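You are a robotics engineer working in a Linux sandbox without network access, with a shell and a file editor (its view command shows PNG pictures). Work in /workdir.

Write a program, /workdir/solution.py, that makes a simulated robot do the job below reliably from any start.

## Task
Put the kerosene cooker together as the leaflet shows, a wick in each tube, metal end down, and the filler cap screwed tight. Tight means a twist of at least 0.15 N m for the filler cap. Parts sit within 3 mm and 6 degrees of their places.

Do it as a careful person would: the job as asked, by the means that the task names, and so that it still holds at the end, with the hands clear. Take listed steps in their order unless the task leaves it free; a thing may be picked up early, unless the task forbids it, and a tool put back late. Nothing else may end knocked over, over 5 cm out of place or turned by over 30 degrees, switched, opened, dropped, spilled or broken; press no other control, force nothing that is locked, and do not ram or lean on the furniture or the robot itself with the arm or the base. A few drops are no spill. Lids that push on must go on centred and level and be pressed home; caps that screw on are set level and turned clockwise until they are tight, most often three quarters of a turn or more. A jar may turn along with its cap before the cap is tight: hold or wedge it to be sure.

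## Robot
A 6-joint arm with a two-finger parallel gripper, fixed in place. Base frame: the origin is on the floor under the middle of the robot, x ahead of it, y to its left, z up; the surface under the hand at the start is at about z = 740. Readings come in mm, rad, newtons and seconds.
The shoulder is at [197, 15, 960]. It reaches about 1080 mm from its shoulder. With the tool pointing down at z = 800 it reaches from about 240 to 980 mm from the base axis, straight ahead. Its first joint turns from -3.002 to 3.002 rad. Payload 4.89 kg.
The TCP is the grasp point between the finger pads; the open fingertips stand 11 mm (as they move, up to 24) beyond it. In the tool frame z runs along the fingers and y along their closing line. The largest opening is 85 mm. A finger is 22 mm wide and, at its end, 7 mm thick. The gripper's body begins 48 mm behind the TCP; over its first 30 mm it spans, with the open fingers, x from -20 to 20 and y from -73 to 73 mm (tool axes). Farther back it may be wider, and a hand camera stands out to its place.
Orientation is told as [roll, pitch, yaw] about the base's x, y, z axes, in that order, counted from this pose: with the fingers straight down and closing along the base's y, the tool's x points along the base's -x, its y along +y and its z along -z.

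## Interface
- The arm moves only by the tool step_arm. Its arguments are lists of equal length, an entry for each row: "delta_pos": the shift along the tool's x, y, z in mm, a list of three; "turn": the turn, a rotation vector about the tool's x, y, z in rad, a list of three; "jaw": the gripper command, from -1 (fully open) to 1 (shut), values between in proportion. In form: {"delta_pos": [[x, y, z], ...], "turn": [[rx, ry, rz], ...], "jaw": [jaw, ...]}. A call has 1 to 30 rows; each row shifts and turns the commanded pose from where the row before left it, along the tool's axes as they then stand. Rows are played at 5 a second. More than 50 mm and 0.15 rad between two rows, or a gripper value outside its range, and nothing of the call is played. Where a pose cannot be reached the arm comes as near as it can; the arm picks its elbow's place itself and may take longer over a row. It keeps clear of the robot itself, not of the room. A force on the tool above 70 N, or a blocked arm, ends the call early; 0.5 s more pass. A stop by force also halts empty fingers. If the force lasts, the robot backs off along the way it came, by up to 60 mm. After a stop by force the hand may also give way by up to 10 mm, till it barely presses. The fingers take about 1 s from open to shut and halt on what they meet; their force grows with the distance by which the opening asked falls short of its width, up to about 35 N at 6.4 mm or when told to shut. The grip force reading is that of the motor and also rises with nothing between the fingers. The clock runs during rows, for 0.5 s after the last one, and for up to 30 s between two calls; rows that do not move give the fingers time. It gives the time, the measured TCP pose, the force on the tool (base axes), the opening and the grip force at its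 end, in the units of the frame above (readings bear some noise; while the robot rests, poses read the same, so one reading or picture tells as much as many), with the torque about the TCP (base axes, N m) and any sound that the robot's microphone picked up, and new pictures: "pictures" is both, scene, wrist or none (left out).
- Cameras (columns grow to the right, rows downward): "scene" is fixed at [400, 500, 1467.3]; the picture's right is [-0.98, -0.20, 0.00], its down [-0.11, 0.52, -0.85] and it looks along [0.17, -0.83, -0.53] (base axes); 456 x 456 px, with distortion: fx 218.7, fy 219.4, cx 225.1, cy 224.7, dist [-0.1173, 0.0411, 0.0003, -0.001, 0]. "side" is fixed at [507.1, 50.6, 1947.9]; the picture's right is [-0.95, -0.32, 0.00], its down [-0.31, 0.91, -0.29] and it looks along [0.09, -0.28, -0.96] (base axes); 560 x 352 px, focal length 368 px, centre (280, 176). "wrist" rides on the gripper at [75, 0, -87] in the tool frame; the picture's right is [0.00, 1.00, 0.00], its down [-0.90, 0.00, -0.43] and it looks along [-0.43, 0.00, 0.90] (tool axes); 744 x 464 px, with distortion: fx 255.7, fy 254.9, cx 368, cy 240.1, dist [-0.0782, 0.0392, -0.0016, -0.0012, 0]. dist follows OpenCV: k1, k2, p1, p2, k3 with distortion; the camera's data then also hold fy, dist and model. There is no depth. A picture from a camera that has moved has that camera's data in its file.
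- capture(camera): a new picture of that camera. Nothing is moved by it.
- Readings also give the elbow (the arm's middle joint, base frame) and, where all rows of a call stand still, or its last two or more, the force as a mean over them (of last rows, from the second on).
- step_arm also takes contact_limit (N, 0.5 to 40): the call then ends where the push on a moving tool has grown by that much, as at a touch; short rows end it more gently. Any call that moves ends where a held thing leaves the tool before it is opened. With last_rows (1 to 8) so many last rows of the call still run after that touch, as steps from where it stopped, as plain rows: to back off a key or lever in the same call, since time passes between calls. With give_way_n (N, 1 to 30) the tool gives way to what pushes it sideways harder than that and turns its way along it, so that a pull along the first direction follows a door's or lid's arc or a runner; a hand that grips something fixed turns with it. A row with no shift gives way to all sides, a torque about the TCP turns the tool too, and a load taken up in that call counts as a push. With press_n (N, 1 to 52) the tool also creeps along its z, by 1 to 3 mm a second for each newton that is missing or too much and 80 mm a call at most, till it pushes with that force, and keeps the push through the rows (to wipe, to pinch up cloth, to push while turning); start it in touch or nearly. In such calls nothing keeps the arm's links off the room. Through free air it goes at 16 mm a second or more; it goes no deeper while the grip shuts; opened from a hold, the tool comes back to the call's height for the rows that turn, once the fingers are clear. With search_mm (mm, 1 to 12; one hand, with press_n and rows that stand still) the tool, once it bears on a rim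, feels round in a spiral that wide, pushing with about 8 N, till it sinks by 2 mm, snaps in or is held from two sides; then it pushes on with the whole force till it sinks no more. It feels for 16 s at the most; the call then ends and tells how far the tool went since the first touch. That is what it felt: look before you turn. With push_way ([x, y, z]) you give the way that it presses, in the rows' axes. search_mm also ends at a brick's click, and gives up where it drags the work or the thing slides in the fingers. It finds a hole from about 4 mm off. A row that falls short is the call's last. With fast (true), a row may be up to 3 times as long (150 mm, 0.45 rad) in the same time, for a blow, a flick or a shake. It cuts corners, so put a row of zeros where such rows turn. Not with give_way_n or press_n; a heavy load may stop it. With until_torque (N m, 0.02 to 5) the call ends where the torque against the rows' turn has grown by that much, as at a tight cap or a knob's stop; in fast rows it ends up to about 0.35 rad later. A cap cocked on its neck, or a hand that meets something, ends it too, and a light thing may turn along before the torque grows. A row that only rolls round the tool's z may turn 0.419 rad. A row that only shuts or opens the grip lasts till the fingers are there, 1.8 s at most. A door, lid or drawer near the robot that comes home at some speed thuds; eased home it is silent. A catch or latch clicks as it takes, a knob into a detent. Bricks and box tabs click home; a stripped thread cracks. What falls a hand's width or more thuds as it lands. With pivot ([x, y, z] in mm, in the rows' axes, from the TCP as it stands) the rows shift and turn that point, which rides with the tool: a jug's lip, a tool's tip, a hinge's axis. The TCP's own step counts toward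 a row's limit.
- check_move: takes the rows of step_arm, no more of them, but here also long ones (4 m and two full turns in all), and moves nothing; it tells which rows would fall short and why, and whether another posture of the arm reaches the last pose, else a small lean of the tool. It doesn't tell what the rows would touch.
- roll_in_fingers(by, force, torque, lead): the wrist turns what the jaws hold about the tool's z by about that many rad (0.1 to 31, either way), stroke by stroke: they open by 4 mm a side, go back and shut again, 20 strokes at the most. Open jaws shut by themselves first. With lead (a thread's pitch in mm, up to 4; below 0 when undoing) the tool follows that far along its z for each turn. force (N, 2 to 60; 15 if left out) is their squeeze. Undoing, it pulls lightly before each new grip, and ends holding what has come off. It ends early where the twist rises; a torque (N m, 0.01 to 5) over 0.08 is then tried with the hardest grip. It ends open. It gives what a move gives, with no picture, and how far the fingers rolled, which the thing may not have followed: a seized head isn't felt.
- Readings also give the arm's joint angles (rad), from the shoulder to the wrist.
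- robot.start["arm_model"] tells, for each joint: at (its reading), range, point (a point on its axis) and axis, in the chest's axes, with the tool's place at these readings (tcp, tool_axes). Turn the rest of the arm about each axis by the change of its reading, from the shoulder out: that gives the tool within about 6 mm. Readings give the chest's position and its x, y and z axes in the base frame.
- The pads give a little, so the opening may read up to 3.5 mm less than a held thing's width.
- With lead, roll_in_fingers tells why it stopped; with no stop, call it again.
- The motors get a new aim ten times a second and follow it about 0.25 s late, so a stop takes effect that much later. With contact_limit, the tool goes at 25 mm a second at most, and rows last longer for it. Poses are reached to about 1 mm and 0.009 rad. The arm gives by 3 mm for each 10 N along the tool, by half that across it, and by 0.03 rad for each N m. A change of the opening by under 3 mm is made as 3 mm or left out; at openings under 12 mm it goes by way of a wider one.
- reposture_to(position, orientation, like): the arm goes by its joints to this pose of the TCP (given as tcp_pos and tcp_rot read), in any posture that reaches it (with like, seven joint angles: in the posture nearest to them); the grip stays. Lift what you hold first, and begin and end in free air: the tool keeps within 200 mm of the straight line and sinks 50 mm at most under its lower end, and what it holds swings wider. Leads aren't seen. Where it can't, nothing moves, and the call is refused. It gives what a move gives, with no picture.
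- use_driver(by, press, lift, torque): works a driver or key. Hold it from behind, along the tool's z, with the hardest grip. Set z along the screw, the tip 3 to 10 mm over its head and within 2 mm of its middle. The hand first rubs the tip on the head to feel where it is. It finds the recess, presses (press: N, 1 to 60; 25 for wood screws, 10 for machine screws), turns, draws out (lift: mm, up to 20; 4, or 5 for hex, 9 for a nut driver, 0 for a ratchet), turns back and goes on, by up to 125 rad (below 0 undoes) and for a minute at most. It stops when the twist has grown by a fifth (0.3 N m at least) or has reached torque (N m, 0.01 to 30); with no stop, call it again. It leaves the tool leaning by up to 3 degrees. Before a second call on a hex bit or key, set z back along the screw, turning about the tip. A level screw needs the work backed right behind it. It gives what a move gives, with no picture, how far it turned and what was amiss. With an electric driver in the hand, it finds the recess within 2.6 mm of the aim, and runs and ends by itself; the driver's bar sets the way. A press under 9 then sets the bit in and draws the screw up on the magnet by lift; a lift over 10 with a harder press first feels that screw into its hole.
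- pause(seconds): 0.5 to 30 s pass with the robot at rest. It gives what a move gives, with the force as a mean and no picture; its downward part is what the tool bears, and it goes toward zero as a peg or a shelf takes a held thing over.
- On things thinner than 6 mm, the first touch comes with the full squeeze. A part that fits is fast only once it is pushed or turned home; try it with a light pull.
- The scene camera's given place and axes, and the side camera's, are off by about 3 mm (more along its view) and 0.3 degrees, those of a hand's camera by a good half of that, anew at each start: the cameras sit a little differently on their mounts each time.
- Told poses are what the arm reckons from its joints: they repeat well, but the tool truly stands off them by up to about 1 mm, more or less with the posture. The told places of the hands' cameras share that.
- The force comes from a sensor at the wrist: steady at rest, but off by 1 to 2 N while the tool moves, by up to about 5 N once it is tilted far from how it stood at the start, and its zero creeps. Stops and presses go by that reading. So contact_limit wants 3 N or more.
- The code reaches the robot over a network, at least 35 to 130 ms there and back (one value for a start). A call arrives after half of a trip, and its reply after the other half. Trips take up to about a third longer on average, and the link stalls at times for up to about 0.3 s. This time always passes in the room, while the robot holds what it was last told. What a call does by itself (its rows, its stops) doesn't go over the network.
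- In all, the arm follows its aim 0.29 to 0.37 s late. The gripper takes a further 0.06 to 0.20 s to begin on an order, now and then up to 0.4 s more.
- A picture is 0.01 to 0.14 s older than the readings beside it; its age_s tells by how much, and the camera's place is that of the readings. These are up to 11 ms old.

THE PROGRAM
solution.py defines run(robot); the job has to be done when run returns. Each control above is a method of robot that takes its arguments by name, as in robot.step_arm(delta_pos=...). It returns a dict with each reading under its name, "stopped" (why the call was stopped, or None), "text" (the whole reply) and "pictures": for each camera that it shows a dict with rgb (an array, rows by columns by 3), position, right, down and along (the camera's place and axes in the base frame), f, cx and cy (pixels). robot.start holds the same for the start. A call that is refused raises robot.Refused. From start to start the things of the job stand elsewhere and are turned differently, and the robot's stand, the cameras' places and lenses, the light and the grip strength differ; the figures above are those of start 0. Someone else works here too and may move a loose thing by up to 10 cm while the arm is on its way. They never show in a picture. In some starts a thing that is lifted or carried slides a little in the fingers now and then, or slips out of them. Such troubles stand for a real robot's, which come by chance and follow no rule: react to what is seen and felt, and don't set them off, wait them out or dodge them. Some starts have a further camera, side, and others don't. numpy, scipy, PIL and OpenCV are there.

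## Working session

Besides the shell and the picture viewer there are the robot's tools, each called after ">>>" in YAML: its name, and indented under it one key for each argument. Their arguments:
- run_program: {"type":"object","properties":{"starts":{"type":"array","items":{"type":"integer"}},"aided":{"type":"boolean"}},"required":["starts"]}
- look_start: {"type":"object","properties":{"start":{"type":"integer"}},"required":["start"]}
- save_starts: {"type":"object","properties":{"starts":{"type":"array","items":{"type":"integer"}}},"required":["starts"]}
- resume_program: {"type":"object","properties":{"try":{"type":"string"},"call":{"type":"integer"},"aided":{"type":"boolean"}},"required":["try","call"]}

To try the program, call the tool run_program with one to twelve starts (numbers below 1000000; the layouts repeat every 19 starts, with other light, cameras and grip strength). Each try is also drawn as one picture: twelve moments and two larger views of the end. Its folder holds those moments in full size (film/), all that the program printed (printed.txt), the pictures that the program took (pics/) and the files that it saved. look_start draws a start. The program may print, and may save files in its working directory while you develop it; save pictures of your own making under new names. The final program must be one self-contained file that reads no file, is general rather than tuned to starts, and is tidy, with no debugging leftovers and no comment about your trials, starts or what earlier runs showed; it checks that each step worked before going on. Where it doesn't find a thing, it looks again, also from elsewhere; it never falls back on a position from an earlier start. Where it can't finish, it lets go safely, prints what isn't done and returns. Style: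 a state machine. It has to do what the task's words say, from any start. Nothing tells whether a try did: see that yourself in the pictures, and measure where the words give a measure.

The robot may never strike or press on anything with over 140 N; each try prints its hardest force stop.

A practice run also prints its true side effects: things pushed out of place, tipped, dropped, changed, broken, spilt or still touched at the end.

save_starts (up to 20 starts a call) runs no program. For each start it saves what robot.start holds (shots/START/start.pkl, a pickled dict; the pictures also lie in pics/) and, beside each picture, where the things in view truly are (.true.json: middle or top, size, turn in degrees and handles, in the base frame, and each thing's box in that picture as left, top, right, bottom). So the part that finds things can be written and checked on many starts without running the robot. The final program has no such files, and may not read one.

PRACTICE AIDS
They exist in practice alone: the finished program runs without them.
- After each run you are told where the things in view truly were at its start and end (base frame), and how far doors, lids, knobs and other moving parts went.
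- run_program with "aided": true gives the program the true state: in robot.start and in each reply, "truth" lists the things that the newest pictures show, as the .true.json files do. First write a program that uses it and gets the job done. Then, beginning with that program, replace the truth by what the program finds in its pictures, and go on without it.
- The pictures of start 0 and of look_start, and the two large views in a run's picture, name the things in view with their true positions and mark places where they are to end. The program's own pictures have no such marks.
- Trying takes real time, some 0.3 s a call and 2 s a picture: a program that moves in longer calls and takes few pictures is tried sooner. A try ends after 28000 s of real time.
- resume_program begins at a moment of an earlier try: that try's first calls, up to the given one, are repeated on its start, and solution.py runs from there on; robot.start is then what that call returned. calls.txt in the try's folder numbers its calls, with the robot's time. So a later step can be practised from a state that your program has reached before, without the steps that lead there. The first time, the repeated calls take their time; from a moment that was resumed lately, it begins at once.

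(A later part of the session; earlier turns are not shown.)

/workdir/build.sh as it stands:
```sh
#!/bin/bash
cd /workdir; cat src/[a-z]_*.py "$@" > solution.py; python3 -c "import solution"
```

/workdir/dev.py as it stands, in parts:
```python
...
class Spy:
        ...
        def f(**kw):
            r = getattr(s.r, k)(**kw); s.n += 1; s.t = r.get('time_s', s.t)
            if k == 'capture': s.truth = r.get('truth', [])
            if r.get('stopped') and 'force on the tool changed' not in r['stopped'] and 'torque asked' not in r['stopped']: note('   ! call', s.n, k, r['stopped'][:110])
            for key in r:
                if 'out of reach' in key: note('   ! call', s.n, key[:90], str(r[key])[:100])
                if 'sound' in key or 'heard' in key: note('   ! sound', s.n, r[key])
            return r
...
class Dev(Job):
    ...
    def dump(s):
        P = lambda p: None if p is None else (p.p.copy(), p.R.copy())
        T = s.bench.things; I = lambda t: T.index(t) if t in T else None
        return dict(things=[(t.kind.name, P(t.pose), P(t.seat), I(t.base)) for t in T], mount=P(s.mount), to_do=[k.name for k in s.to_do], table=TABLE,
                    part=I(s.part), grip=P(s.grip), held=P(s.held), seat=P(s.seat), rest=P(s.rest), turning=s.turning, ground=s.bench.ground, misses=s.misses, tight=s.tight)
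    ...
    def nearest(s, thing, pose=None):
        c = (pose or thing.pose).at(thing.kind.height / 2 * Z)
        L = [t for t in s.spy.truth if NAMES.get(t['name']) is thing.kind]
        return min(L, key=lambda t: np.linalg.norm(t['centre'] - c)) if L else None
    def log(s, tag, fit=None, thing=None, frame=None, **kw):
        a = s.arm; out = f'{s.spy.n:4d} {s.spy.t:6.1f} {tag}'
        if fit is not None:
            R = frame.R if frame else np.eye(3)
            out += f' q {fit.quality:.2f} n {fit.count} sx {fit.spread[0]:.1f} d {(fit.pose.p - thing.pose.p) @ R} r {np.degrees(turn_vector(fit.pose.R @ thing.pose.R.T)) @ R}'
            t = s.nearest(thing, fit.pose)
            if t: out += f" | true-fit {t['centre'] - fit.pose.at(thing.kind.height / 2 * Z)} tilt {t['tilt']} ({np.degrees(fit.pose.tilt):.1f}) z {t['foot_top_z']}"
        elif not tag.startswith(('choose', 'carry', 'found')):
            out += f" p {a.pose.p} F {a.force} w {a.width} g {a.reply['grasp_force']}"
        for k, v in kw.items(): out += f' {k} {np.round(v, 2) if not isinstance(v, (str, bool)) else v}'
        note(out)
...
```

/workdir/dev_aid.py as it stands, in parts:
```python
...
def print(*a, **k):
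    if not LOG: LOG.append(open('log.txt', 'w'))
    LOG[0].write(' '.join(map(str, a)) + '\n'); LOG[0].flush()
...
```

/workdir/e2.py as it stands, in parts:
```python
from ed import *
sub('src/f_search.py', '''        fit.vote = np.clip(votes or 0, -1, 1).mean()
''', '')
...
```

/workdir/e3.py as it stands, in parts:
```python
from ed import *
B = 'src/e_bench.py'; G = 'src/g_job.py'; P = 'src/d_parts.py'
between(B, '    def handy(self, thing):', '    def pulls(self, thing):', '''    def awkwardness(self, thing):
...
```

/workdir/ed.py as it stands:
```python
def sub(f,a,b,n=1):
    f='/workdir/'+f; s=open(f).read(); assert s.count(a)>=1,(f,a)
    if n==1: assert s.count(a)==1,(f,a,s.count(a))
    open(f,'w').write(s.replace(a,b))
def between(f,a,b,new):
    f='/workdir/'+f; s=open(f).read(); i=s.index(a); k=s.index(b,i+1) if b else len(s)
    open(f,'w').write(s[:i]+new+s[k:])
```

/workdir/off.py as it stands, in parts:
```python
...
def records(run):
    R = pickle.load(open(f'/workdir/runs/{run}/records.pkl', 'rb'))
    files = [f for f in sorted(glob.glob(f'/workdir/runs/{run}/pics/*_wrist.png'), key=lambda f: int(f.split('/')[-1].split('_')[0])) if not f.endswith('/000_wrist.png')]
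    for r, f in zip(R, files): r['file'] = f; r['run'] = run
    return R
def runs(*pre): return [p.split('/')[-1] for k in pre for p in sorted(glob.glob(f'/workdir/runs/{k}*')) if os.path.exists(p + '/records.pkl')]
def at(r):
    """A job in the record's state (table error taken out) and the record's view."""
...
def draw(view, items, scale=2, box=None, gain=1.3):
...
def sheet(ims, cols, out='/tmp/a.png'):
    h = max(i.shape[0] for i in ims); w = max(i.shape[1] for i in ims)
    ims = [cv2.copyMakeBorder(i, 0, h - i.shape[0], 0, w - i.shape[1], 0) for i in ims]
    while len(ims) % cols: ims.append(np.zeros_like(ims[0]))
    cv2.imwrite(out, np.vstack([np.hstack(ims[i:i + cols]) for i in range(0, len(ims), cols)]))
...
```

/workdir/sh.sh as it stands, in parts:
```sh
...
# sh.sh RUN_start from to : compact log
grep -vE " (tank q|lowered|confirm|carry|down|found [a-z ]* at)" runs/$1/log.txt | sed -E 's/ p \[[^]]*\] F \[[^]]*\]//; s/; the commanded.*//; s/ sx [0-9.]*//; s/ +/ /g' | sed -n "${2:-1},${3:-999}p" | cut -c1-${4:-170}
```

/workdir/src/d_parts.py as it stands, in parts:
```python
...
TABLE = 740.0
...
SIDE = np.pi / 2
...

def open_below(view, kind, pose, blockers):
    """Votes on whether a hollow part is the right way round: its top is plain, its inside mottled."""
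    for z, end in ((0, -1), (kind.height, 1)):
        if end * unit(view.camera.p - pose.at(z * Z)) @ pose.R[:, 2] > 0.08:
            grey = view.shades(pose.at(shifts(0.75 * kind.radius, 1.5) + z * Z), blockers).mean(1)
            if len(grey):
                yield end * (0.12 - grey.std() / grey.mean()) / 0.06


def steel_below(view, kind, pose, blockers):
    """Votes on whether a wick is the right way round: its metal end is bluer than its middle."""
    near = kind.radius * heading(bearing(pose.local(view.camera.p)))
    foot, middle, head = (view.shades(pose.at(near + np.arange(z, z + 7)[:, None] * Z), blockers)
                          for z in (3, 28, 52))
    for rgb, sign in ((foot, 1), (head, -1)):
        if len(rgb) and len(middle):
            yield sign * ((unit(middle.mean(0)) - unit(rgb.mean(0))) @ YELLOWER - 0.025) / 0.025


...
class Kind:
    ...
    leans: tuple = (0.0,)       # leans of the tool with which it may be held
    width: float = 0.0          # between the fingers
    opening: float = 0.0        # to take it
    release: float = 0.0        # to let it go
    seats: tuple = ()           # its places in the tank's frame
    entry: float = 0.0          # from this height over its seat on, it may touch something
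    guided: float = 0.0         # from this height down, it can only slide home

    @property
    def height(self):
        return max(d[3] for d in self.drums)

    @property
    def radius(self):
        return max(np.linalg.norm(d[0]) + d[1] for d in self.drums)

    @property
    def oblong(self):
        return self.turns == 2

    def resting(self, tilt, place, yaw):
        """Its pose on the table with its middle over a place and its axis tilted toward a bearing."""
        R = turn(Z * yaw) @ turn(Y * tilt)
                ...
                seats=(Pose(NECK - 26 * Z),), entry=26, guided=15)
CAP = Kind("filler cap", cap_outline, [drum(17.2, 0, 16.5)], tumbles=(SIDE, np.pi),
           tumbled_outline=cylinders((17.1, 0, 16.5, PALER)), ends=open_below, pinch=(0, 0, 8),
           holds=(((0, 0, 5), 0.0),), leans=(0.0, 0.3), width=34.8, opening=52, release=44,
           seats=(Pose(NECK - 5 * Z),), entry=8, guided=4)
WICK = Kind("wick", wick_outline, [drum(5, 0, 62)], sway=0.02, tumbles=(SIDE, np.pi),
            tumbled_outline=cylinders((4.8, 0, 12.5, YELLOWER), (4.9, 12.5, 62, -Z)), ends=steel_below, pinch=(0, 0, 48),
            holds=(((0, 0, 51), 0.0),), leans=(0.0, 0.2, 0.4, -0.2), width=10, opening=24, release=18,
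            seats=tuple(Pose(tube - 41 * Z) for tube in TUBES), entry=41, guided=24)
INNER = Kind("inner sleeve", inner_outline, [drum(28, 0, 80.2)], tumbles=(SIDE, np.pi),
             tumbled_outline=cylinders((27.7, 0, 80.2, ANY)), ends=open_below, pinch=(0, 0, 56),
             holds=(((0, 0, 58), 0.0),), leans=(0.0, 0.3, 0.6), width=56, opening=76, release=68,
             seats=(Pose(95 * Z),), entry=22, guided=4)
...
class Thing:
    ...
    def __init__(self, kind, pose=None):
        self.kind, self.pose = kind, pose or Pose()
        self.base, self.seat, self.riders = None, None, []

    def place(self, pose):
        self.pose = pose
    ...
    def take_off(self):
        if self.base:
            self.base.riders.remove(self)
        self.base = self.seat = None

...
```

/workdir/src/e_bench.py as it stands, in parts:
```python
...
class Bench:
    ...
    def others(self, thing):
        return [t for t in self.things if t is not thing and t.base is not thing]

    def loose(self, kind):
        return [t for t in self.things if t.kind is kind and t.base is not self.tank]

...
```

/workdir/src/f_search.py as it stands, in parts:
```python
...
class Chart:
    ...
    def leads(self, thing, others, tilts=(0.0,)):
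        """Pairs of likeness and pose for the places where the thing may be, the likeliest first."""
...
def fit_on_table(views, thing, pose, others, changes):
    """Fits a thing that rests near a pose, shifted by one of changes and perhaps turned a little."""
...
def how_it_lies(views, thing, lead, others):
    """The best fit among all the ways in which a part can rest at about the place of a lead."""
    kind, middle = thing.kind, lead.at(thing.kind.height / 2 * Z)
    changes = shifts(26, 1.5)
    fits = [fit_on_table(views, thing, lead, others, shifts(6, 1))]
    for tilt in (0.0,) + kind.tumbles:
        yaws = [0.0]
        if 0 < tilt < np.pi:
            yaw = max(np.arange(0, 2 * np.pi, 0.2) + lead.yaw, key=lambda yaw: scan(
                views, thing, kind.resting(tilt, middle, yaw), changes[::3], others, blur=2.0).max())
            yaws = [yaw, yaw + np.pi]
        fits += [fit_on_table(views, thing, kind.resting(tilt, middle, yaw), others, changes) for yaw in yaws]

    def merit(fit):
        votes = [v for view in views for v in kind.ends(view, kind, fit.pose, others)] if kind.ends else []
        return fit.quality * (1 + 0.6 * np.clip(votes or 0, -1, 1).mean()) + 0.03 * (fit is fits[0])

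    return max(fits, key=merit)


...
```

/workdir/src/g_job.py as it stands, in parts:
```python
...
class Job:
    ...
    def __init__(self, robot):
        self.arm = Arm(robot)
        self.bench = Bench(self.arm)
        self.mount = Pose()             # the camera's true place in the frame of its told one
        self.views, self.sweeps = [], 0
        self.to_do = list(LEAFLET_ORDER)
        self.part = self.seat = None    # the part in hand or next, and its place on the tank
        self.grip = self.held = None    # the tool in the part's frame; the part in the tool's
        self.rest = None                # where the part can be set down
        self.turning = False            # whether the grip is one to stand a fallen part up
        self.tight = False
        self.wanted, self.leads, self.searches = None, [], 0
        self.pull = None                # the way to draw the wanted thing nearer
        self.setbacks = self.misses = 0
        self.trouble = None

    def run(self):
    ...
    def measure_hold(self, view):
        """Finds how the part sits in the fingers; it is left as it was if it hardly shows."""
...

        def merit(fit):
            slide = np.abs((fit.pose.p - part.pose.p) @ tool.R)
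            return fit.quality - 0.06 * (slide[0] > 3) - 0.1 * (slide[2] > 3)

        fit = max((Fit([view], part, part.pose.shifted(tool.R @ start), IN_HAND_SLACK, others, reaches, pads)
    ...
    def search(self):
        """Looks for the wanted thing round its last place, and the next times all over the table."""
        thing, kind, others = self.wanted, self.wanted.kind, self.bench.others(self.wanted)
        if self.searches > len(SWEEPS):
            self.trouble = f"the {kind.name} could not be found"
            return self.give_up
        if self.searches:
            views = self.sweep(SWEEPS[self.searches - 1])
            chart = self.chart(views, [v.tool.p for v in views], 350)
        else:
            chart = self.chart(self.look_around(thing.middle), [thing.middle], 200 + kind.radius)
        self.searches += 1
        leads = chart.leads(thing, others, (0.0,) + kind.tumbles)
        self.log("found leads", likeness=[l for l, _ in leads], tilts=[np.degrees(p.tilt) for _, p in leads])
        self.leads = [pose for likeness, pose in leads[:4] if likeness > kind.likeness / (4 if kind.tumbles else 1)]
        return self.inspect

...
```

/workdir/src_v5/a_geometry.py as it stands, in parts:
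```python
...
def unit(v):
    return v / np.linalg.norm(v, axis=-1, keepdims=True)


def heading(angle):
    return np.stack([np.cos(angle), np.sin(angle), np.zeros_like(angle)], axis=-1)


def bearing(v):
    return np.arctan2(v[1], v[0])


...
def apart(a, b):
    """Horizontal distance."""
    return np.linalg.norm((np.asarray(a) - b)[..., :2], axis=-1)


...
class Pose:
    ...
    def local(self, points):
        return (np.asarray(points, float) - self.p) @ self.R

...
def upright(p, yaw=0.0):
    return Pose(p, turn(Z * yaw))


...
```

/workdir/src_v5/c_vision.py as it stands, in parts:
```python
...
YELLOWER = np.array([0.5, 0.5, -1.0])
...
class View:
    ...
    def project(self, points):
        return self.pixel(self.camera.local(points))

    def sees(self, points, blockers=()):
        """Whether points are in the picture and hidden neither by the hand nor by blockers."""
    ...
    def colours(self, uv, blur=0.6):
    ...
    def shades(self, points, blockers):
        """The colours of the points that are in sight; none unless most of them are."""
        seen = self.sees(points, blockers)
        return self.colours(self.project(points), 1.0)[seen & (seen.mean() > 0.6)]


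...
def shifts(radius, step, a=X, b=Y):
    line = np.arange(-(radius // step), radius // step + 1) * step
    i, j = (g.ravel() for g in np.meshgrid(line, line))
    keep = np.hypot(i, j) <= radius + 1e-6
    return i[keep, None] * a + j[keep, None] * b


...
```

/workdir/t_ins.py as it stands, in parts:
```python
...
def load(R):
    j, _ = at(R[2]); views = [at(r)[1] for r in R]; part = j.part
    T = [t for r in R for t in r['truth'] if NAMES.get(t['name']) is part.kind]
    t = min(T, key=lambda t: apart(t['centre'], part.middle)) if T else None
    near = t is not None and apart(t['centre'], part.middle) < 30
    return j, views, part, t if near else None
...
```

```bash
cd /workdir && for s in 146 140 141; do echo == $s; grep -E "HOOK|found top ring|!!|! |choose (inner|grate)" runs/026_start$s/log.txt | sed -E 's/ p \[.*//; s/ +/ /g' | cut -c1-130; done; echo == 149; cat runs/026_start149/log.txt | sed -E 's/; the commanded.*//; s/ sx [0-9.]*//; s/ F \[[^]]*\]//; s/ +/ /g' | sed -n '11,75p' | cut -c1-190
```

```text
== 146
 27 51.8 found top ring at [1050.9 -111.3 740. ]
HOOK 8 from [1050.9 -111.3 740. ] pull [-24.8 2.8 0. ]
 38 100.4 found top ring at [1026.7 -106.1 740. ]
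HOOK 7 none
HOOK 6 from [1026.7 -106.1 740. ] pull [-24.9 2.7 0. ]
 49 131.3 found top ring at [ 999.4 -100.4 740. ]
 49 131.3 choose inner sleeve cost 60.04 lean 0.6 roll -0.08
 115 255.9 !! the top ring is hard to reach
 127 292.6 found top ring at [972.6 -96.2 740. ]
 ! call 207 step_arm stopped in row 10: the held thing left the tool; the commanded pose is now the measured one
 207 451.1 !! the top ring slipped out
 208 453.2 found top ring at [972.5 -95.7 740. ]
 211 464.9 !! the top ring was not where it was seen
 217 475.8 found top ring at [1000.3 -94.9 740. ]
 217 475.8 !! the top ring is hard to reach
 229 511.1 found top ring at [974.8 -91.9 740. ]
 251 557.0 choose grate cost 72.86 lean 0.55 roll 0.79
== 140
 27 55.3 found top ring at [1048.3 -12. 740. ]
HOOK 8 from [1048.3 -12. 740. ] pull [-25. 0.3 0. ]
 38 104.8 found top ring at [1024.8 -11.3 740. ]
HOOK 7 from [1024.8 -11.3 740. ] pull [-25. 0.3 0. ]
 49 136.8 found top ring at [997.9 -10.3 740. ]
HOOK 6 from [997.9 -10.3 740. ] pull [-20.5 14.3 0. ]
 60 168.5 found top ring at [974.7 5.9 740. ]
 60 168.5 choose inner sleeve cost 61.57 lean 0.6 roll 0.51
 211 470.7 choose grate cost 70.22 lean 0.55 roll 0.61
== 141
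 27 55.7 found top ring at [1078.5 11.7 740. ]
HOOK 8 from [1078.5 11.7 740. ] pull [-25. -0.3 0. ]
 38 105.7 found top ring at [1056.6 11.8 740. ]
HOOK 7 from [1056.6 11.8 740. ] pull [-25. -0.3 0. ]
 49 137.7 found top ring at [1032.1 11.9 740. ]
HOOK 6 from [1032.1 11.9 740. ] pull [-25. -0.3 0. ]
 60 169.7 found top ring at [1007.1 11.7 740. ]
 60 169.7 choose inner sleeve cost 65.71 lean 0.6 roll 0.97
 215 480.3 choose grate cost 71.85 lean 0.55 roll 0.63
== 149
HOOK 8 from [1075.8 -50.7 740. ] pull [-24.2 -6.2 0. ]
 30 86.1 drawn in p [944. -83.2 775.5] w 16.3 g 0.0 pull [-24.2 -6.2 0. ]
 38 102.2 found leads likeness [0.4] tilts [0.]
 38 102.2 found top ring at [1051. -55.7 740. ]
HOOK 7 from [1051. -55.7 740. ] pull [-24.3 -6. 0. ]
 41 117.3 drawn in p [921.2 -86.2 772.7] w 16.3 g 0.0 pull [-24.3 -6. 0. ]
 49 133.1 found leads likeness [0.5] tilts [0.]
 49 133.1 found top ring at [1024.5 -60.2 740. ]
HOOK 6 from [1024.5 -60.3 740. ] pull [-21.5 -12.8 0. ]
 52 147.6 drawn in p [ 911.4 -125.5 772. ] w 16.3 g 0.1 pull [-21.5 -12.8 0. ]
 60 164.1 found leads likeness [0.5] tilts [0.]
 60 164.1 found top ring at [1000.6 -71.9 740. ]
 60 164.1 choose inner sleeve cost 60.04 lean 0.6 roll -0.02
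 63 175.9 locate q 0.05 n 70 d [ 4.6 -2.5 0. ] r [ 0. -0. -0.] | true-fit [-70.2 -27.9 1.9] tilt 0 (0.0) z [740.0, 824.0]
 63 175.9 !! the inner sleeve was not where it was seen p [ 672.5 -542.3 856.1] w 76.8 g 0.0
 69 188.8 found leads likeness [0.6 0.1 0. 0. ] tilts [ 0. 90. 0. 180.]
 78 219.0 inspect q 0.45 n 442 d [-0.2 0.4 80.2] r [ -0. -180. -0.] | true-fit [ 0.6 -1. 1.9] tilt 0 (180.0) z [740.0, 824.0]
 78 219.0 found inner sleeve at [ 614.4 -581. 820.2]
 78 219.0 !! the inner sleeve has fallen over p [ 613.7 -581.1 864.8] w 76.8 g 0.1
 78 219.0 choose turn lean 0.62 tilts [180. 90.] rest [ 681.6 -553.5 768. ]
 81 244.5 locate q 0.52 n 151 d [0.2 0.1 0. ] r [-0. -0. 0.] | true-fit [ 0.4 -1.1 1.9] tilt 0 (180.0) z [740.0, 824.0]
 85 251.0 down p [ 610.6 -577.1 804.6] w 76.8 g 0.0 err [ 0.4 -0.6 -0.1]
 86 253.4 shut p [ 610.6 -577. 804.4] w 55.9 g 36.7
 90 269.7 in hand q 0.62 n 69 d [ 1.5 -1.9 -7.5] r [ 0.2 -0. -0. ] | true-fit [ 3.7 1.5 -5.9] tilt 90 (89.9) z [756.0, 830.0]
 92 273.5 set down p [ 697.7 -540.5 774.4] w 55.9 g 36.7 by [ -0.2 -0.6 -19.7]
 103 305.8 inspect q 0.57 n 417 d [63.6 56.9 -0. ] r [ 0. 0. 179.7] | true-fit [-0.7 -2.2 -0. ] tilt 90 (90.0) z [730.0, 806.0]
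 103 305.8 found inner sleeve at [ 745.2 -496.6 768. ]
 103 305.8 !! the inner sleeve has fallen over p [ 709.9 -524.7 839.8] w 75.9 g 0.0
 103 305.8 choose turn lean -0.95 tilts [90. 0.] rest [ 710. -525.1 740. ]
 107 322.5 locate q 0.37 n 151 d [ 1.5 1.5 -0. ] r [-0. 0. 0.] | true-fit [-2.3 -3.7 -0. ] tilt 90 (90.0) z [730.0, 806.0]
 109 326.8 down p [ 700.4 -541. 772.4] w 75.9 g 0.1 err [-0.4 -0.4 -1.8]
 110 328.5 shut p [ 700.3 -541. 772.5] w 55.2 g 35.9
 114 343.5 in hand q 0.79 n 16 d [-2.4 -1.5 -0. ] r [ 0.4 0. -0.1] | true-fit [-0. 2. 2.6] tilt 0 (0.4) z [765.0, 849.0]
 117 349.1 set down p [ 706.4 -519.6 803.7] w 55.2 g 36.0 by [ 0.1 0. -26.2]
 128 379.0 inspect q 0.48 n 442 d [-0.9 2.7 80.2] r [ -68.9 -166.3 0. ] | true-fit [ 0.9 -0.6 1.9] tilt 0 (180.0) z [740.0, 824.0]
 128 379.0 found inner sleeve at [ 709.1 -522.4 820.2]
 128 379.0 !! the inner sleeve has fallen over p [ 709.7 -524.5 865.4] w 76.4 g 0.1
 128 379.0 choose turn lean 0.62 tilts [180. 90.] rest [ 681.6 -553.5 768. ]
 131 405.8 locate q 0.57 n 151 d [0.4 0.3 0. ] r [-0. -0. -0.] | true-fit [ 0.5 -0.9 1.9] tilt 0 (180.0) z [740.0, 824.0]
 133 410.1 down p [ 705.6 -517.6 805.1] w 76.4 g 0.1 err [0.5 0.1 0.4]
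 134 412.4 shut p [ 705.6 -517.2 805.2] w 55.2 g 35.6
 138 428.7 in hand q 0.64 n 89 d [ 0.7 -0.8 -0.4] r [ 0.2 -0.6 0. ] | true-fit [-0.6 -2.2 -0.6] tilt 90 (90.3) z [755.0, 832.0]
 140 433.1 set down p [ 692.7 -542.9 774.5] w 55.2 g 36.3 by [ -0.1 0.7 -25.1]
 151 465.1 inspect q 0.56 n 417 d [56. 58. -0.] r [ 0. 0. 179.8] | true-fit [-1.1 -2.3 0. ] tilt 90 (90.0) z [730.0, 806.0]
 151 465.1 found inner sleeve at [ 737.6 -495.4 768. ]
 151 465.1 !! the inner sleeve has fallen over p [ 709.6 -525.6 841.1] w 76.4 g 0.1
 151 465.1 choose turn lean -0.95 tilts [90. 0.] rest [ 710. -525.1 740. ]
 155 482.1 locate q 0.39 n 151 d [ 1.8 1.4 -0. ] r [-0. 0. -0.2] | true-fit [-2.8 -3.8 0. ] tilt 90 (90.0) z [730.0, 806.0]
 158 487.4 down p [ 693.5 -538.9 773.3] w 76.4 g 0.1 err [ 0.2 0.6 -0.9]
 159 489.8 shut p [ 693.2 -538.8 773.5] w 55.7 g 35.6
 163 504.8 in hand q 0.23 n 28 d [6. 0.1 0. ] r [ 0.4 -0.1 -0.1] | true-fit [ 4. -3.1 7.1] tilt 0 (0.1) z [767.0, 852.0]
 166 510.7 set down p [ 706.3 -521.8 802.4] w 55.7 g 36.5 by [ 0. -0.8 -27.9]
 177 540.6 inspect q 0.51 n 442 d [-0.6 -0. 80.2] r [ -68.9 -166.3 -0. ] | true-fit [ 0.6 -0.9 1.9] tilt 0 (180.0) z [740.0, 824.0]
 177 540.6 found inner sleeve at [ 709.4 -525.1 820.2]
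 177 540.6 !! the inner sleeve has fallen over p [ 710.5 -524.5 864.6] w 76.8 g 0.0
 177 540.6 choose turn lean 0.62 tilts [180. 90.] rest [ 681.6 -553.5 768. ]
 180 566.0 locate q 0.59 n 151 d [0.5 0. 0. ] r [-0. -0. -0.] | true-fit [ 0. -0.9 1.9] tilt 0 (180.0) z [740.0, 824.0]
 182 570.2 down p [ 705.9 -520.5 804.2] w 76.8 g 0.0 err [ 0.3 0.2 -0.5]
 183 571.9 shut p [ 705.8 -520.5 804.3] w 55.7 g 36.0
 187 588.2 in hand q 0.65 n 69 d [-0.3 -1.2 -0.4] r [-0.1 0.4 0. ] | true-fit [-0.5 -2. -0.9] tilt 90 (89.9) z [754.0, 831.0]
 190 593.8 set down p [ 694.3 -542.4 775. ] w 55.7 g 35.6 by [ 0.2 0.3 -25.1]
 201 625.9 inspect q 0.54 n 418 d [52.8 61.9 -0. ] r [ -0. -0. -179.8] | true-fit [-1.2 -2. -0. ] tilt 90 (90.0) z [733.0, 803.0]
 201 625.9 found inner sleeve at [ 734.5 -491.6 768. ]
 201 625.9 !! the inner sleeve has fallen over p [ 710.3 -524.7 840.6] w 76.8 g 0.0
 201 625.9 choose turn lean -0.95 tilts [90. 0.] rest [ 710. -525.1 740. ]
```

```bash
cd /workdir && ./build.sh dev.py && cat > t_q.py <<'E'
from off import *
ims = []
for run, ns in (('026_start149', (74, 76, 78, 124, 126, 128)),):
  R = records(run)
  print([(r['n'], r['by']) for r in R if 60 < r['n'] < 130])
  for r in R:
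    if 70 < r['n'] <= 78 or 120 < r['n'] <= 128:
        j, v = at(r); part = j.bench.loose(INNER)[0]; t = j.nearest(part)
        pose = upright([*t['centre'][:2], TABLE]); uv = v.project(pose.at(60 * Z))
        o = j.bench.others(part)
        grey = v.shades(pose.at(shifts(0.75 * 28, 1.5) + 80.2 * Z), o).mean(1)
        print(r['n'], list(open_below(v, INNER, pose, o)), grey.mean(), grey.std())
        ims.append(draw(v, [], 2, (uv[0] - 90, uv[1] - 90, uv[0] + 90, uv[1] + 90), 1.6))
sheet(ims, 3)
E
python3 t_q.py
```

```text
[(63, 'locate'), (65, 'look_from'), (67, 'look_from'), (69, 'look_from'), (72, 'look_from'), (75, 'look_from'), (78, 'look_from'), (81, 'locate'), (90, 'lower_to_rest'), (97, 'look_from'), (100, 'look_from'), (103, 'look_from'), (107, 'locate'), (114, 'lower_to_rest'), (122, 'look_from'), (125, 'look_from'), (128, 'look_from')]
72 [np.float32(-0.5769945)] 73.57505 11.376149
75 [np.float32(-1.0741884)] 42.884098 7.9100275
78 [np.float32(-1.3180768)] 42.043095 8.370133
122 [np.float32(-0.8436229)] 64.28923 10.96886
125 [np.float32(-1.2979543)] 34.00416 6.72865
128 [np.float32(-1.4424068)] 36.20575 7.4780946
```

View /tmp/a.png

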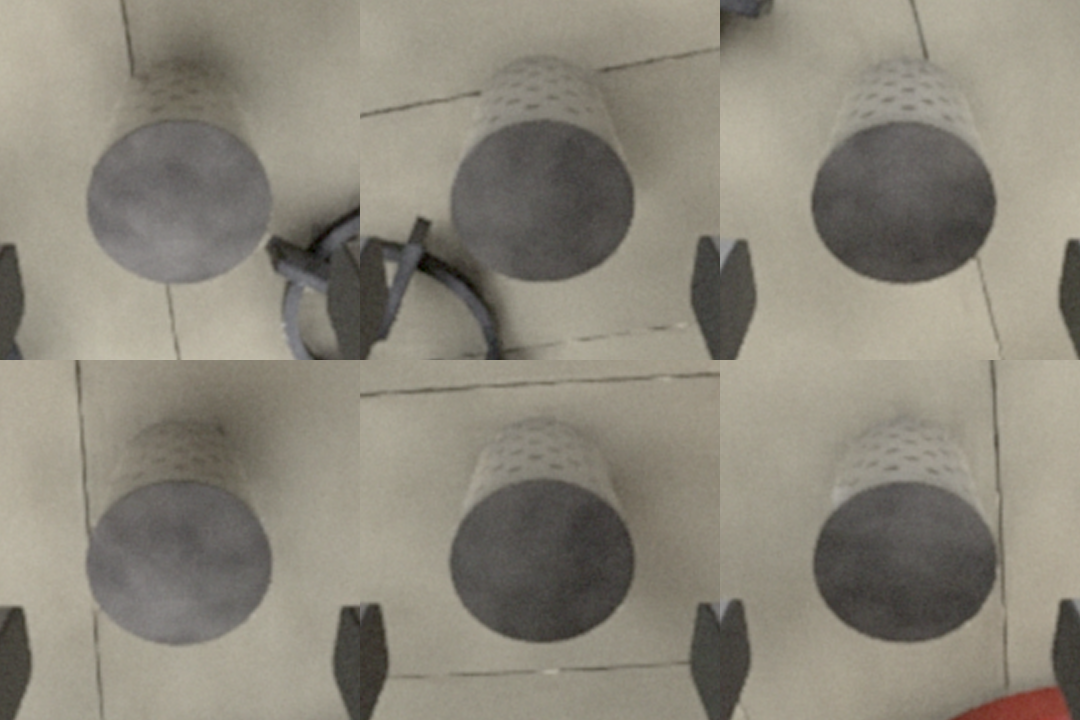

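```bash
cd /workdir && cat > t_ends.py <<'E'
# collects rectified end faces of inner sleeve and cap: closed tops from locate views, and both kinds from the drop runs
from off import *
out = []
g = np.arange(-0.8, 0.801, 0.04); GX, GY = np.meshgrid(g, g)
def patch(v, kind, pose, z, others):
    pts = pose.at(np.stack([GX * kind.radius, GY * kind.radius, np.full(GX.shape, z)], -1))
    return v.colours(v.project(pts), 0.6), v.sees(pts, others)
for run in runs('014', '015', '016', '017', '018', '019', '02'):
    R = records(run)
    for i, r in enumerate(R):
        st = r['state']
        if st['part'] is None or st['held'] is not None or r['by'] not in ('locate', 'look_from'): continue
        name = st['things'][st['part']][0]
        if name not in ('inner sleeve', 'filler cap'): continue
        j, v = at(r); part = j.part; kind = part.kind; t = j.nearest(part)
        if t is None or t['foot_top_z'][0] > 760 or np.linalg.norm(v.camera.p - t['centre']) > 260: continue
        o = j.bench.others(part)
        if t['tilt'] < 5 or t['tilt'] > 175:
            pose = upright([*t['centre'][:2], TABLE]); pose = fit_on_table([v], part, pose, o, shifts(3, 1)).pose if t['tilt'] < 5 else pose
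            out.append((run, r['n'], name, 'closed' if t['tilt'] < 5 else 'open', 1.0, *patch(v, kind, pose, kind.height, o), r['file'], v.project(pose.at(kind.height * Z))))
        elif part.pose.tumbled and apart(part.middle, t['centre']) < 8 and abs(part.pose.tilt - SIDE) < .2:
            for z, end in ((0, -1), (kind.height, 1)):
                c = end * unit(v.camera.p - part.pose.at(z * Z)) @ part.pose.R[:, 2]
                if c > 0.08: out.append((run, r['n'], name, 'side?', c, *patch(v, kind, part.pose, z, o), r['file'], v.project(part.pose.at(z * Z))))
pickle.dump(out, open('/tmp/ends.pkl', 'wb'))
import collections; print(collections.Counter((o[2], o[3]) for o in out))
print(R[0]['truth'][0])
E
python3 t_ends.py
```

```text
Counter({('inner sleeve', 'closed'): 104, ('filler cap', 'open'): 66, ('filler cap', 'closed'): 50, ('inner sleeve', 'side?'): 45, ('filler cap', 'side?'): 7})
{'name': 'stove tank', 'centre': [836.0, -297.0, 791.0], 'size': [244.0, 244.0, 103.0], 'yaw': 124.0, 'tilt': 0, 'foot_top_z': [740.0, 843.0]}
```

```bash
cd /workdir && cat > t_ends2.py <<'E'
import pickle, numpy as np, cv2
out = pickle.load(open('/tmp/ends.pkl', 'rb'))
g = np.arange(-0.8, 0.801, 0.04); GX, GY = np.meshgrid(g, g); M = np.hypot(GX, GY) < 0.75
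def feats(o):
    grey = o[5].mean(-1); m = M & o[6]
    fine = grey - cv2.GaussianBlur(grey, (0, 0), 3)
    band = cv2.GaussianBlur(grey, (0, 0), 0.8) - cv2.GaussianBlur(grey, (0, 0), 2.5)
    return grey[m].std() / grey[m].mean(), band[m].std() / grey[m].mean(), band[m].std(), grey[m].mean()
ims = []
for name in ('inner sleeve', 'filler cap'):
    for lab in ('closed', 'open', 'side?'):
        L = [o for o in out if o[2] == name and o[3] == lab and (o[6] & M).sum() > 0.6 * M.sum()]
        if not L: continue
        F = np.array([feats(o) for o in L]); print(name, lab, len(L)); print(np.percentile(F, [0, 5, 50, 95, 100], axis=0).T.round(3))
        L = [L[k] for k in np.argsort(F[:, 1])[np.unique(np.linspace(0, len(L) - 1, 20 if lab == 'side?' else 10).astype(int))]]
        row = []
        for o in L:
            im = cv2.imread(o[7]); u, v = o[8].astype(int); h = 55 if name[0] == 'i' else 40
            im = cv2.copyMakeBorder(im, 80, 80, 80, 80, 0)[v + 80 - h:v + 80 + h, u + 80 - h:u + 80 + h]
            im = cv2.resize((255 * (im / 255) ** .65).astype(np.uint8), (128, 128)); f = feats(o)
            cv2.putText(im, '%.2f %.3f' % f[:2], (2, 12), 0, .42, (0, 255, 255)); cv2.putText(im, lab + ' %.1f' % o[4], (2, 124), 0, .42, (0, 255, 255)); row.append(im)
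        while len(row) % 10: row.append(np.zeros_like(row[0]))
        ims += [np.hstack(row[k:k + 10]) for k in range(0, len(row), 10)]
cv2.imwrite('/tmp/a.png', np.vstack(ims))
E
python3 t_ends2.py
```

```text
inner sleeve closed 104
[[8.3000e-02 9.5000e-02 1.5500e-01 2.1400e-01 2.2600e-01]
 [1.8000e-02 2.1000e-02 2.4000e-02 3.0000e-02 3.2000e-02]
 [6.5800e-01 8.5000e-01 1.0670e+00 1.6220e+00 1.7560e+00]
 [2.6808e+01 3.2760e+01 4.3797e+01 6.6872e+01 7.3279e+01]]
inner sleeve side? 45
[[6.30000e-02 7.40000e-02 1.92000e-01 6.19000e-01 9.17000e-01]
 [1.00000e-02 1.30000e-02 2.30000e-02 1.09000e-01 1.16000e-01]
 [3.60000e-01 5.47000e-01 1.29000e+00 7.01300e+00 8.73800e+00]
 [2.02100e+01 2.49330e+01 5.13950e+01 8.84350e+01 1.35989e+02]]
filler cap closed 49
[[9.00000e-03 1.30000e-02 2.70000e-02 8.90000e-02 1.18000e-01]
 [3.00000e-03 4.00000e-03 8.00000e-03 1.30000e-02 1.60000e-02]
 [3.14000e-01 3.42000e-01 6.19000e-01 1.03600e+00 1.20400e+00]
 [4.15350e+01 4.82980e+01 7.14050e+01 1.42730e+02 1.46156e+02]]
filler cap open 62
[[1.1000e-01 1.1700e-01 2.1100e-01 4.5400e-01 6.7500e-01]
 [3.5000e-02 4.1000e-02 6.9000e-02 1.1000e-01 1.5100e-01]
 [1.3900e+00 1.6700e+00 2.5020e+00 5.8410e+00 6.9620e+00]
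 [2.4231e+01 2.8454e+01 3.5796e+01 6.3063e+01 8.2417e+01]]
filler cap side? 7
[[3.1000e-02 5.1000e-02 2.2500e-01 4.0900e-01 4.4700e-01]
 [5.0000e-03 7.0000e-03 6.1000e-02 1.2400e-01 1.2900e-01]
 [2.4500e-01 3.6800e-01 3.8200e+00 9.9840e+00 1.1083e+01]
 [4.9014e+01 5.1235e+01 6.2928e+01 9.0390e+01 9.2245e+01]]
```

View /tmp/a.png

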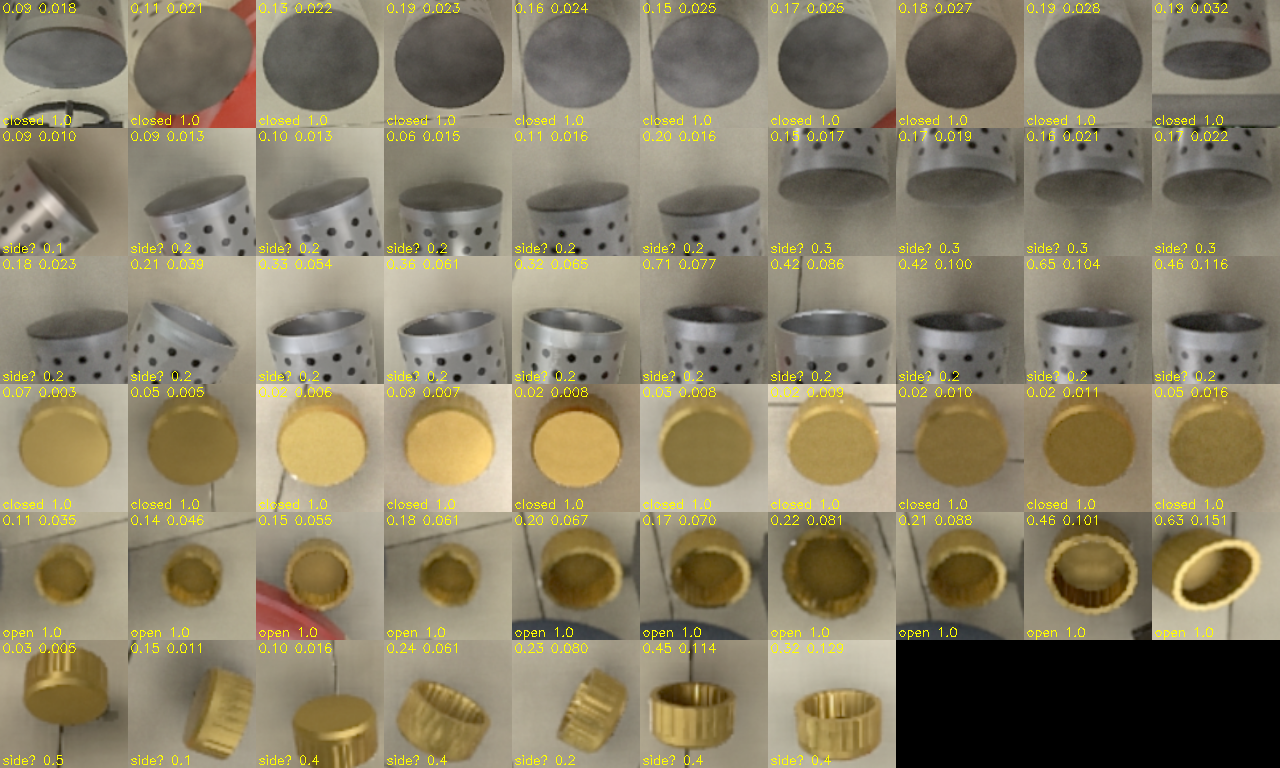

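```bash
cd /workdir && cat > e4.py <<'E'
from ed import *
G = 'src/g_job.py'; P = 'src/d_parts.py'; S = 'src/f_search.py'
between(P, 'def open_below(', 'def steel_below(', '''def open_below(mottle):
    """Votes on whether a hollow part is the right way round: only its inside is more finely mottled than that."""
    def votes(view, kind, pose, blockers):
        line = np.linspace(-0.8, 0.8, 41) * kind.radius
        square = line[:, None, None] * X + line[:, None] * Y
        disc = apart(square, Z) < 0.75 * kind.radius
        for z, end in ((0, -1), (kind.height, 1)):
            points = pose.at(square + z * Z)
            faces_eye = end * unit(view.camera.p - pose.at(z * Z)) @ pose.R[:, 2] > 0.08
            if faces_eye and view.sees(points[disc], blockers).mean() > 0.95:
                grey = view.colours(view.project(points)).mean(-1)
                fine = cv2.GaussianBlur(grey, (0, 0), 0.8) - cv2.GaussianBlur(grey, (0, 0), 2.5)
                yield end * np.log(mottle * grey[disc].mean() / (fine[disc].std() + 1e-3)) / 0.4
    return votes


''')
sub(P, 'PALER)), ends=open_below,', 'PALER)), ends=open_below(0.025),')
sub(P, 'ANY)), ends=open_below,', 'ANY)), ends=open_below(0.037),')
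sub(P, '''        self.base, self.seat, self.riders = None, None, []
''', '''        self.base, self.seat, self.riders = None, None, []
        self.handled = False
''')
sub(P, '''    @property
    def perched(self):''', '''    @property
    def tilts(self):
        """The tilts at which it may rest: only a fall from the hand can turn it on its head."""
        return [0.0] + [tilt for tilt in self.kind.tumbles if tilt < np.pi or self.handled]

    @property
    def perched(self):''')
sub(S, '    for tilt in (0.0,) + kind.tumbles:\n', '    for tilt in thing.tilts:\n')
sub(S, '''    def merit(fit):
        votes = [v''', '''    def merit(fit):
        if not (thing.handled or fit.pose.tumbled):
            return 1.6 * fit.quality
        votes = [v''')
sub(G, 'chart.leads(thing, others, (0.0,) + kind.tumbles)', 'chart.leads(thing, others, thing.tilts)')
sub(G, '''        self.misses = 0
        part.take_off()
''', '''        self.misses, part.handled = 0, True
        part.take_off()
''')
E
python3 e4.py; ./build.sh dev.py; cat > t_insp.py <<'E'
# replays every close look of the runs; compares the found tilt with the truth
from off import *
import collections
tally = collections.Counter()
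for run in runs(*sys.argv[1:]):
    R = records(run); log = open(f'/workdir/runs/{run}/log.txt').read().split('\n')
    for l in log:
        w = l.split()
        if len(w) > 2 and w[2] == 'inspect':
            n = int(w[0]); k = max(i for i, r in enumerate(R) if r['n'] <= n)
            js = [at(r) for r in R[k - 2:k + 1]]; j = js[-1][0]; part = j.part
            if part is None or part.kind not in (INNER, CAP): continue
            t = j.nearest(part)
            if t is None or apart(t['centre'], part.middle) > 30: continue
            res = []
            for handled in (True, False):
                part.handled = handled
                fit = how_it_lies([v for _, v in js], part, part.pose, j.bench.others(part))
                votes = [x for _, v in js for x in part.kind.ends(v, part.kind, fit.pose, j.bench.others(part))]
                res.append((round(np.degrees(fit.pose.tilt)), round(fit.quality, 2), np.round(votes, 1)))
                if t['tilt'] > 10: break
            ok = all(abs(r[0] - t['tilt']) < 15 for r in res); tally[part.kind.name, t['tilt'] // 80, ok] += 1
            if not ok or (len(res[0][2]) and np.clip(res[0][2], -1, 1).mean() < 0.4) or not len(res[0][2]): print(run, n, part.kind.name, 'true', t['tilt'], res, flush=True)
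print(tally)
E
(python3 t_insp.py 026 021 023 > /tmp/m1.txt & python3 t_insp.py 017 018 019 020 022 > /tmp/m2.txt; wait); cat /tmp/m1.txt /tmp/m2.txt | cut -c1-200
```

```text
Counter({('inner sleeve', 0, True): 9, ('inner sleeve', 1, True): 8, ('filler cap', 0, True): 2})
017_start80 446 inner sleeve true 90 [(90, 0.0, array([], dtype=float64))]
022_start115 382 inner sleeve true 90 [(90, np.float64(0.56), array([0.2], dtype=float32))]
Counter({('inner sleeve', 1, True): 21, ('filler cap', 2, True): 15, ('filler cap', 0, True): 6, ('filler cap', 1, True): 4, ('inner sleeve', 0, True): 3})
```

```bash
cd /workdir && cat > t_steel.py <<'E'
from off import *
out = []
for run in runs('014', '015', '021', '023'):
    R = records(run); V = []
    for r in R:
        st = r['state']
        if r['by'] == 'aim' and st['held'] is not None and st['things'][st['part']][0] == 'wick' and len(V) < 5:
            j, v = at(r); j.measure_hold(v); p = j.part
            near = 5 * heading(bearing(p.pose.local(v.camera.p)))
            foot, mid = (v.shades(p.pose.at(near + np.arange(z, z + 7)[:, None] * Z), j.bench.others(p)) for z in (3, 28))
            if len(foot) and len(mid): V.append((unit(mid.mean(0)) - unit(foot.mean(0))) @ YELLOWER)
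    print(run, np.array(V) * 1000)
E
python3 t_steel.py; cat > t_insp2.py <<'E'
from off import *
for run in runs('017', '018', '019', '020', '022'):
    R = records(run); log = open(f'/workdir/runs/{run}/log.txt').read().split('\n')
    for l in log:
        w = l.split()
        if len(w) > 2 and w[2] == 'inspect':
            n = int(w[0]); k = max(i for i, r in enumerate(R) if r['n'] <= n)
            js = [at(r) for r in R[k - 2:k + 1]]; j = js[-1][0]; part = j.part
            if part is None or part.kind is not WICK: continue
            t = j.nearest(part)
            if t is None or apart(t['centre'], part.middle) > 30: continue
            part.handled = True
            fit = how_it_lies([v for _, v in js], part, part.pose, j.bench.others(part))
            print(run, n, t['tilt'], round(np.degrees(fit.pose.tilt)), round(fit.quality, 2), np.round([x for _, v in js for x in part.kind.ends(v, part.kind, fit.pose, j.bench.others(part))], 1))
E
python3 t_insp2.py | tail -12
```

```text
014_start19 [-22.2  53.   -3.   23.4  20.6]
014_start21 [ 35.4   3.  -17.5 -26.1 -52.9]
014_start23 [ -26.2 -370.1  -80.7   25.3 -118.3]
014_start27 [-52.2  23.7  10.5 -57.2  20.6]
014_start30 [ -10.2  -70.9   57.1 -118.7  -17.8]
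014_start35 [-55.1 -30.2  27.9 -81.3  36.1]
014_start36 [-49.1 -49.3 -48.3 -31.5  -7.7]
014_start37 [ -84.2 -124.9  -96.9   45.5  -71.7]
015_start42 [ 40.4  -6.1  12.6 -43.   -0.7]
015_start44 [12.4 25.  40.5 16.3 24.4]
015_start46 [ -4.5 -37.1 -20.8   6.3 -25.4]
015_start47 [ -64.1 -155.7 -115.6   14.5 -247.8]
015_start51 [-30.8  -1.7 -78.4   6.  -13.1]
015_start52 [ 11.1  13.4  40.6 -53.7  53.3]
015_start53 []
015_start54 [  7.    3.3  44.6 -48.5  -8.2]
021_start100 [-49.9 -90.7 -39.1 -41.1 -78.5]
021_start101 [-37.3 -57.4 -28.8 -91.3 -56.1]
021_start102 [ -47.9 -149.5  -82.  -136.3  -61.1]
021_start103 [-102.8 -179.9 -443.9 -135.5  -60.8]
021_start104 [-57.9 -53.7 -44.3  -0.2  -1.9]
021_start105 [  22.9  -31.9   -3.8 -252.9   15.5]
021_start106 [-42.9 -47.1  19.9 -64.6  -6.8]
021_start107 [ -8.7 -36.6  40.7 -17.1  -6.3]
023_start121 [-31.   -8.   19.8  24.5  31.8]
023_start122 [-12.7 -44.   -2.4 -25.2 -12.5]
023_start124 [ -20.3 -133.8  -34.2    0.7  -50.5]
023_start130 [-6.6  0.2 21.1 26.  66.7]
022_start110 707 90 90 0.35 [2.5 1.3 2.4 1.8 2.1]
022_start112 304 90 90 0.51 [2.2 0.3 1.5 1.4]
022_start112 354 90 90 0.34 [1.9 0.5 0.9 1.2 0.3 0.9]
022_start112 397 90 90 0.43 [1.7 1.3 1.  1.6 1.1 1.5]
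022_start112 426 90 90 0.49 [1.7 0.8 1.1 1.1 1.2 1. ]
022_start112 454 0 0 0.63 [ 0.1  0.7 -0.4  1.  -1.4  0.9]
022_start115 253 90 90 0.52 [1.5 0.9 2.3 1.2]
022_start115 281 90 90 0.45 [1.1 1.2 2.  1.4 1.2]
022_start115 308 0 0 0.61 [-0.7  0.9 -1.5  1.3 -1.6  1.3]
022_start118 163 90 90 0.42 [1.3 1.1 1.7 1.3 2.1 1.6]
022_start118 191 90 90 0.48 [2.1 1.3 0.8]
022_start118 217 0 0 0.53 [-1.1  1.2 -1.5  1.2 -1.5  0.9]
```

```bash
cd /workdir && python3 - <<'E'
import glob, re, collections, numpy as np
Q = collections.defaultdict(list); C = collections.defaultdict(list); H = collections.defaultdict(list)
for f in glob.glob('runs/02[13456]*/log.txt') + glob.glob('runs/01[45]*/log.txt'):
    L = open(f).read().split('\n'); name = None
    for i, l in enumerate(L):
        m = re.search(r'choose (.*) cost', l)
        if m: name = m.group(1)
        if ' confirm ' in l:
            if ' tank q ' in L[i - 1]: Q[name].append(float(L[i - 1].split(' q ')[1].split()[0]))
            H[name].append(float(re.search(r'off \[(.*?)\]', l).group(1).split()[2]))
        if ' check q ' in l and ' tank q ' in L[i - 1]: C[name].append(float(L[i - 1].split(' q ')[1].split()[0]))
for k in C: print(k.ljust(13), 'confirm', np.sort(Q[k])[:4], 'check', np.sort(C[k])[:4], 'off z', np.percentile(H[k], [0, 5, 50, 95, 100]).round(1), len(H[k]))
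E
grep -h -A14 "choose heat shield" runs/026_start14[016]/log.txt | grep confirm | sed -E 's/ F \[[^]]*\]//; s/ +/ /g'
```

```text
strainer      confirm [] check [0.51 0.54 0.57 0.57] off z [ 1.1  1.7  3.   4.4 22.5] 29
filler cap    confirm [0.51 0.54 0.56 0.57] check [0.41 0.46 0.49 0.52] off z [-0.9 -0.8 -0.2  9.2  9.5] 43
wick          confirm [] check [0.56 0.57 0.6  0.61] off z [-7.1 -0.4  0.2 15.1 48.7] 170
inner sleeve  confirm [0.52 0.62 0.63 0.66] check [0.54 0.65 0.65 0.67] off z [-0.1 -0.1  0.3  2.3  2.8] 37
outer sleeve  confirm [0.63 0.63 0.65 0.65] check [0.52 0.55 0.55 0.56] off z [0.2 0.3 0.7 1.2 2.5] 38
heat shield   confirm [0.35 0.38 0.38 0.4 ] check [0.42 0.42 0.43 0.46] off z [ 0.2  0.8  4.4 12.3 80.8] 67
leg           confirm [0.29 0.3  0.31 0.33] check [0.45 0.45 0.46 0.5 ] off z [-1.3 -0.2  0.6  1.2 17.4] 121
top ring      confirm [0.35 0.41 0.41 0.43] check [0.38 0.39 0.4  0.41] off z [0.9 1.2 2.1 3.  3.8] 38
grate         confirm [0.27 0.28 0.3  0.3 ] check [0.27 0.28 0.31 0.32] off z [0.  0.2 0.4 1.1 1.2] 35
 117 291.3 confirm p [ 825.9 -128.5 933.5] w 4.2 g 17.2 off [-0.8 -0. 2.1] tilt 0.6
 121 296.6 confirm p [ 861.6 -165.5 931. ] w 3.7 g 38.4 off [-2.4 1.7 0.4] tilt 1.16
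 112 252.4 confirm p [ 834.7 -238.5 933.5] w 4.1 g 26.0 off [ 0.1 -0.2 2.1] tilt 0.28
```

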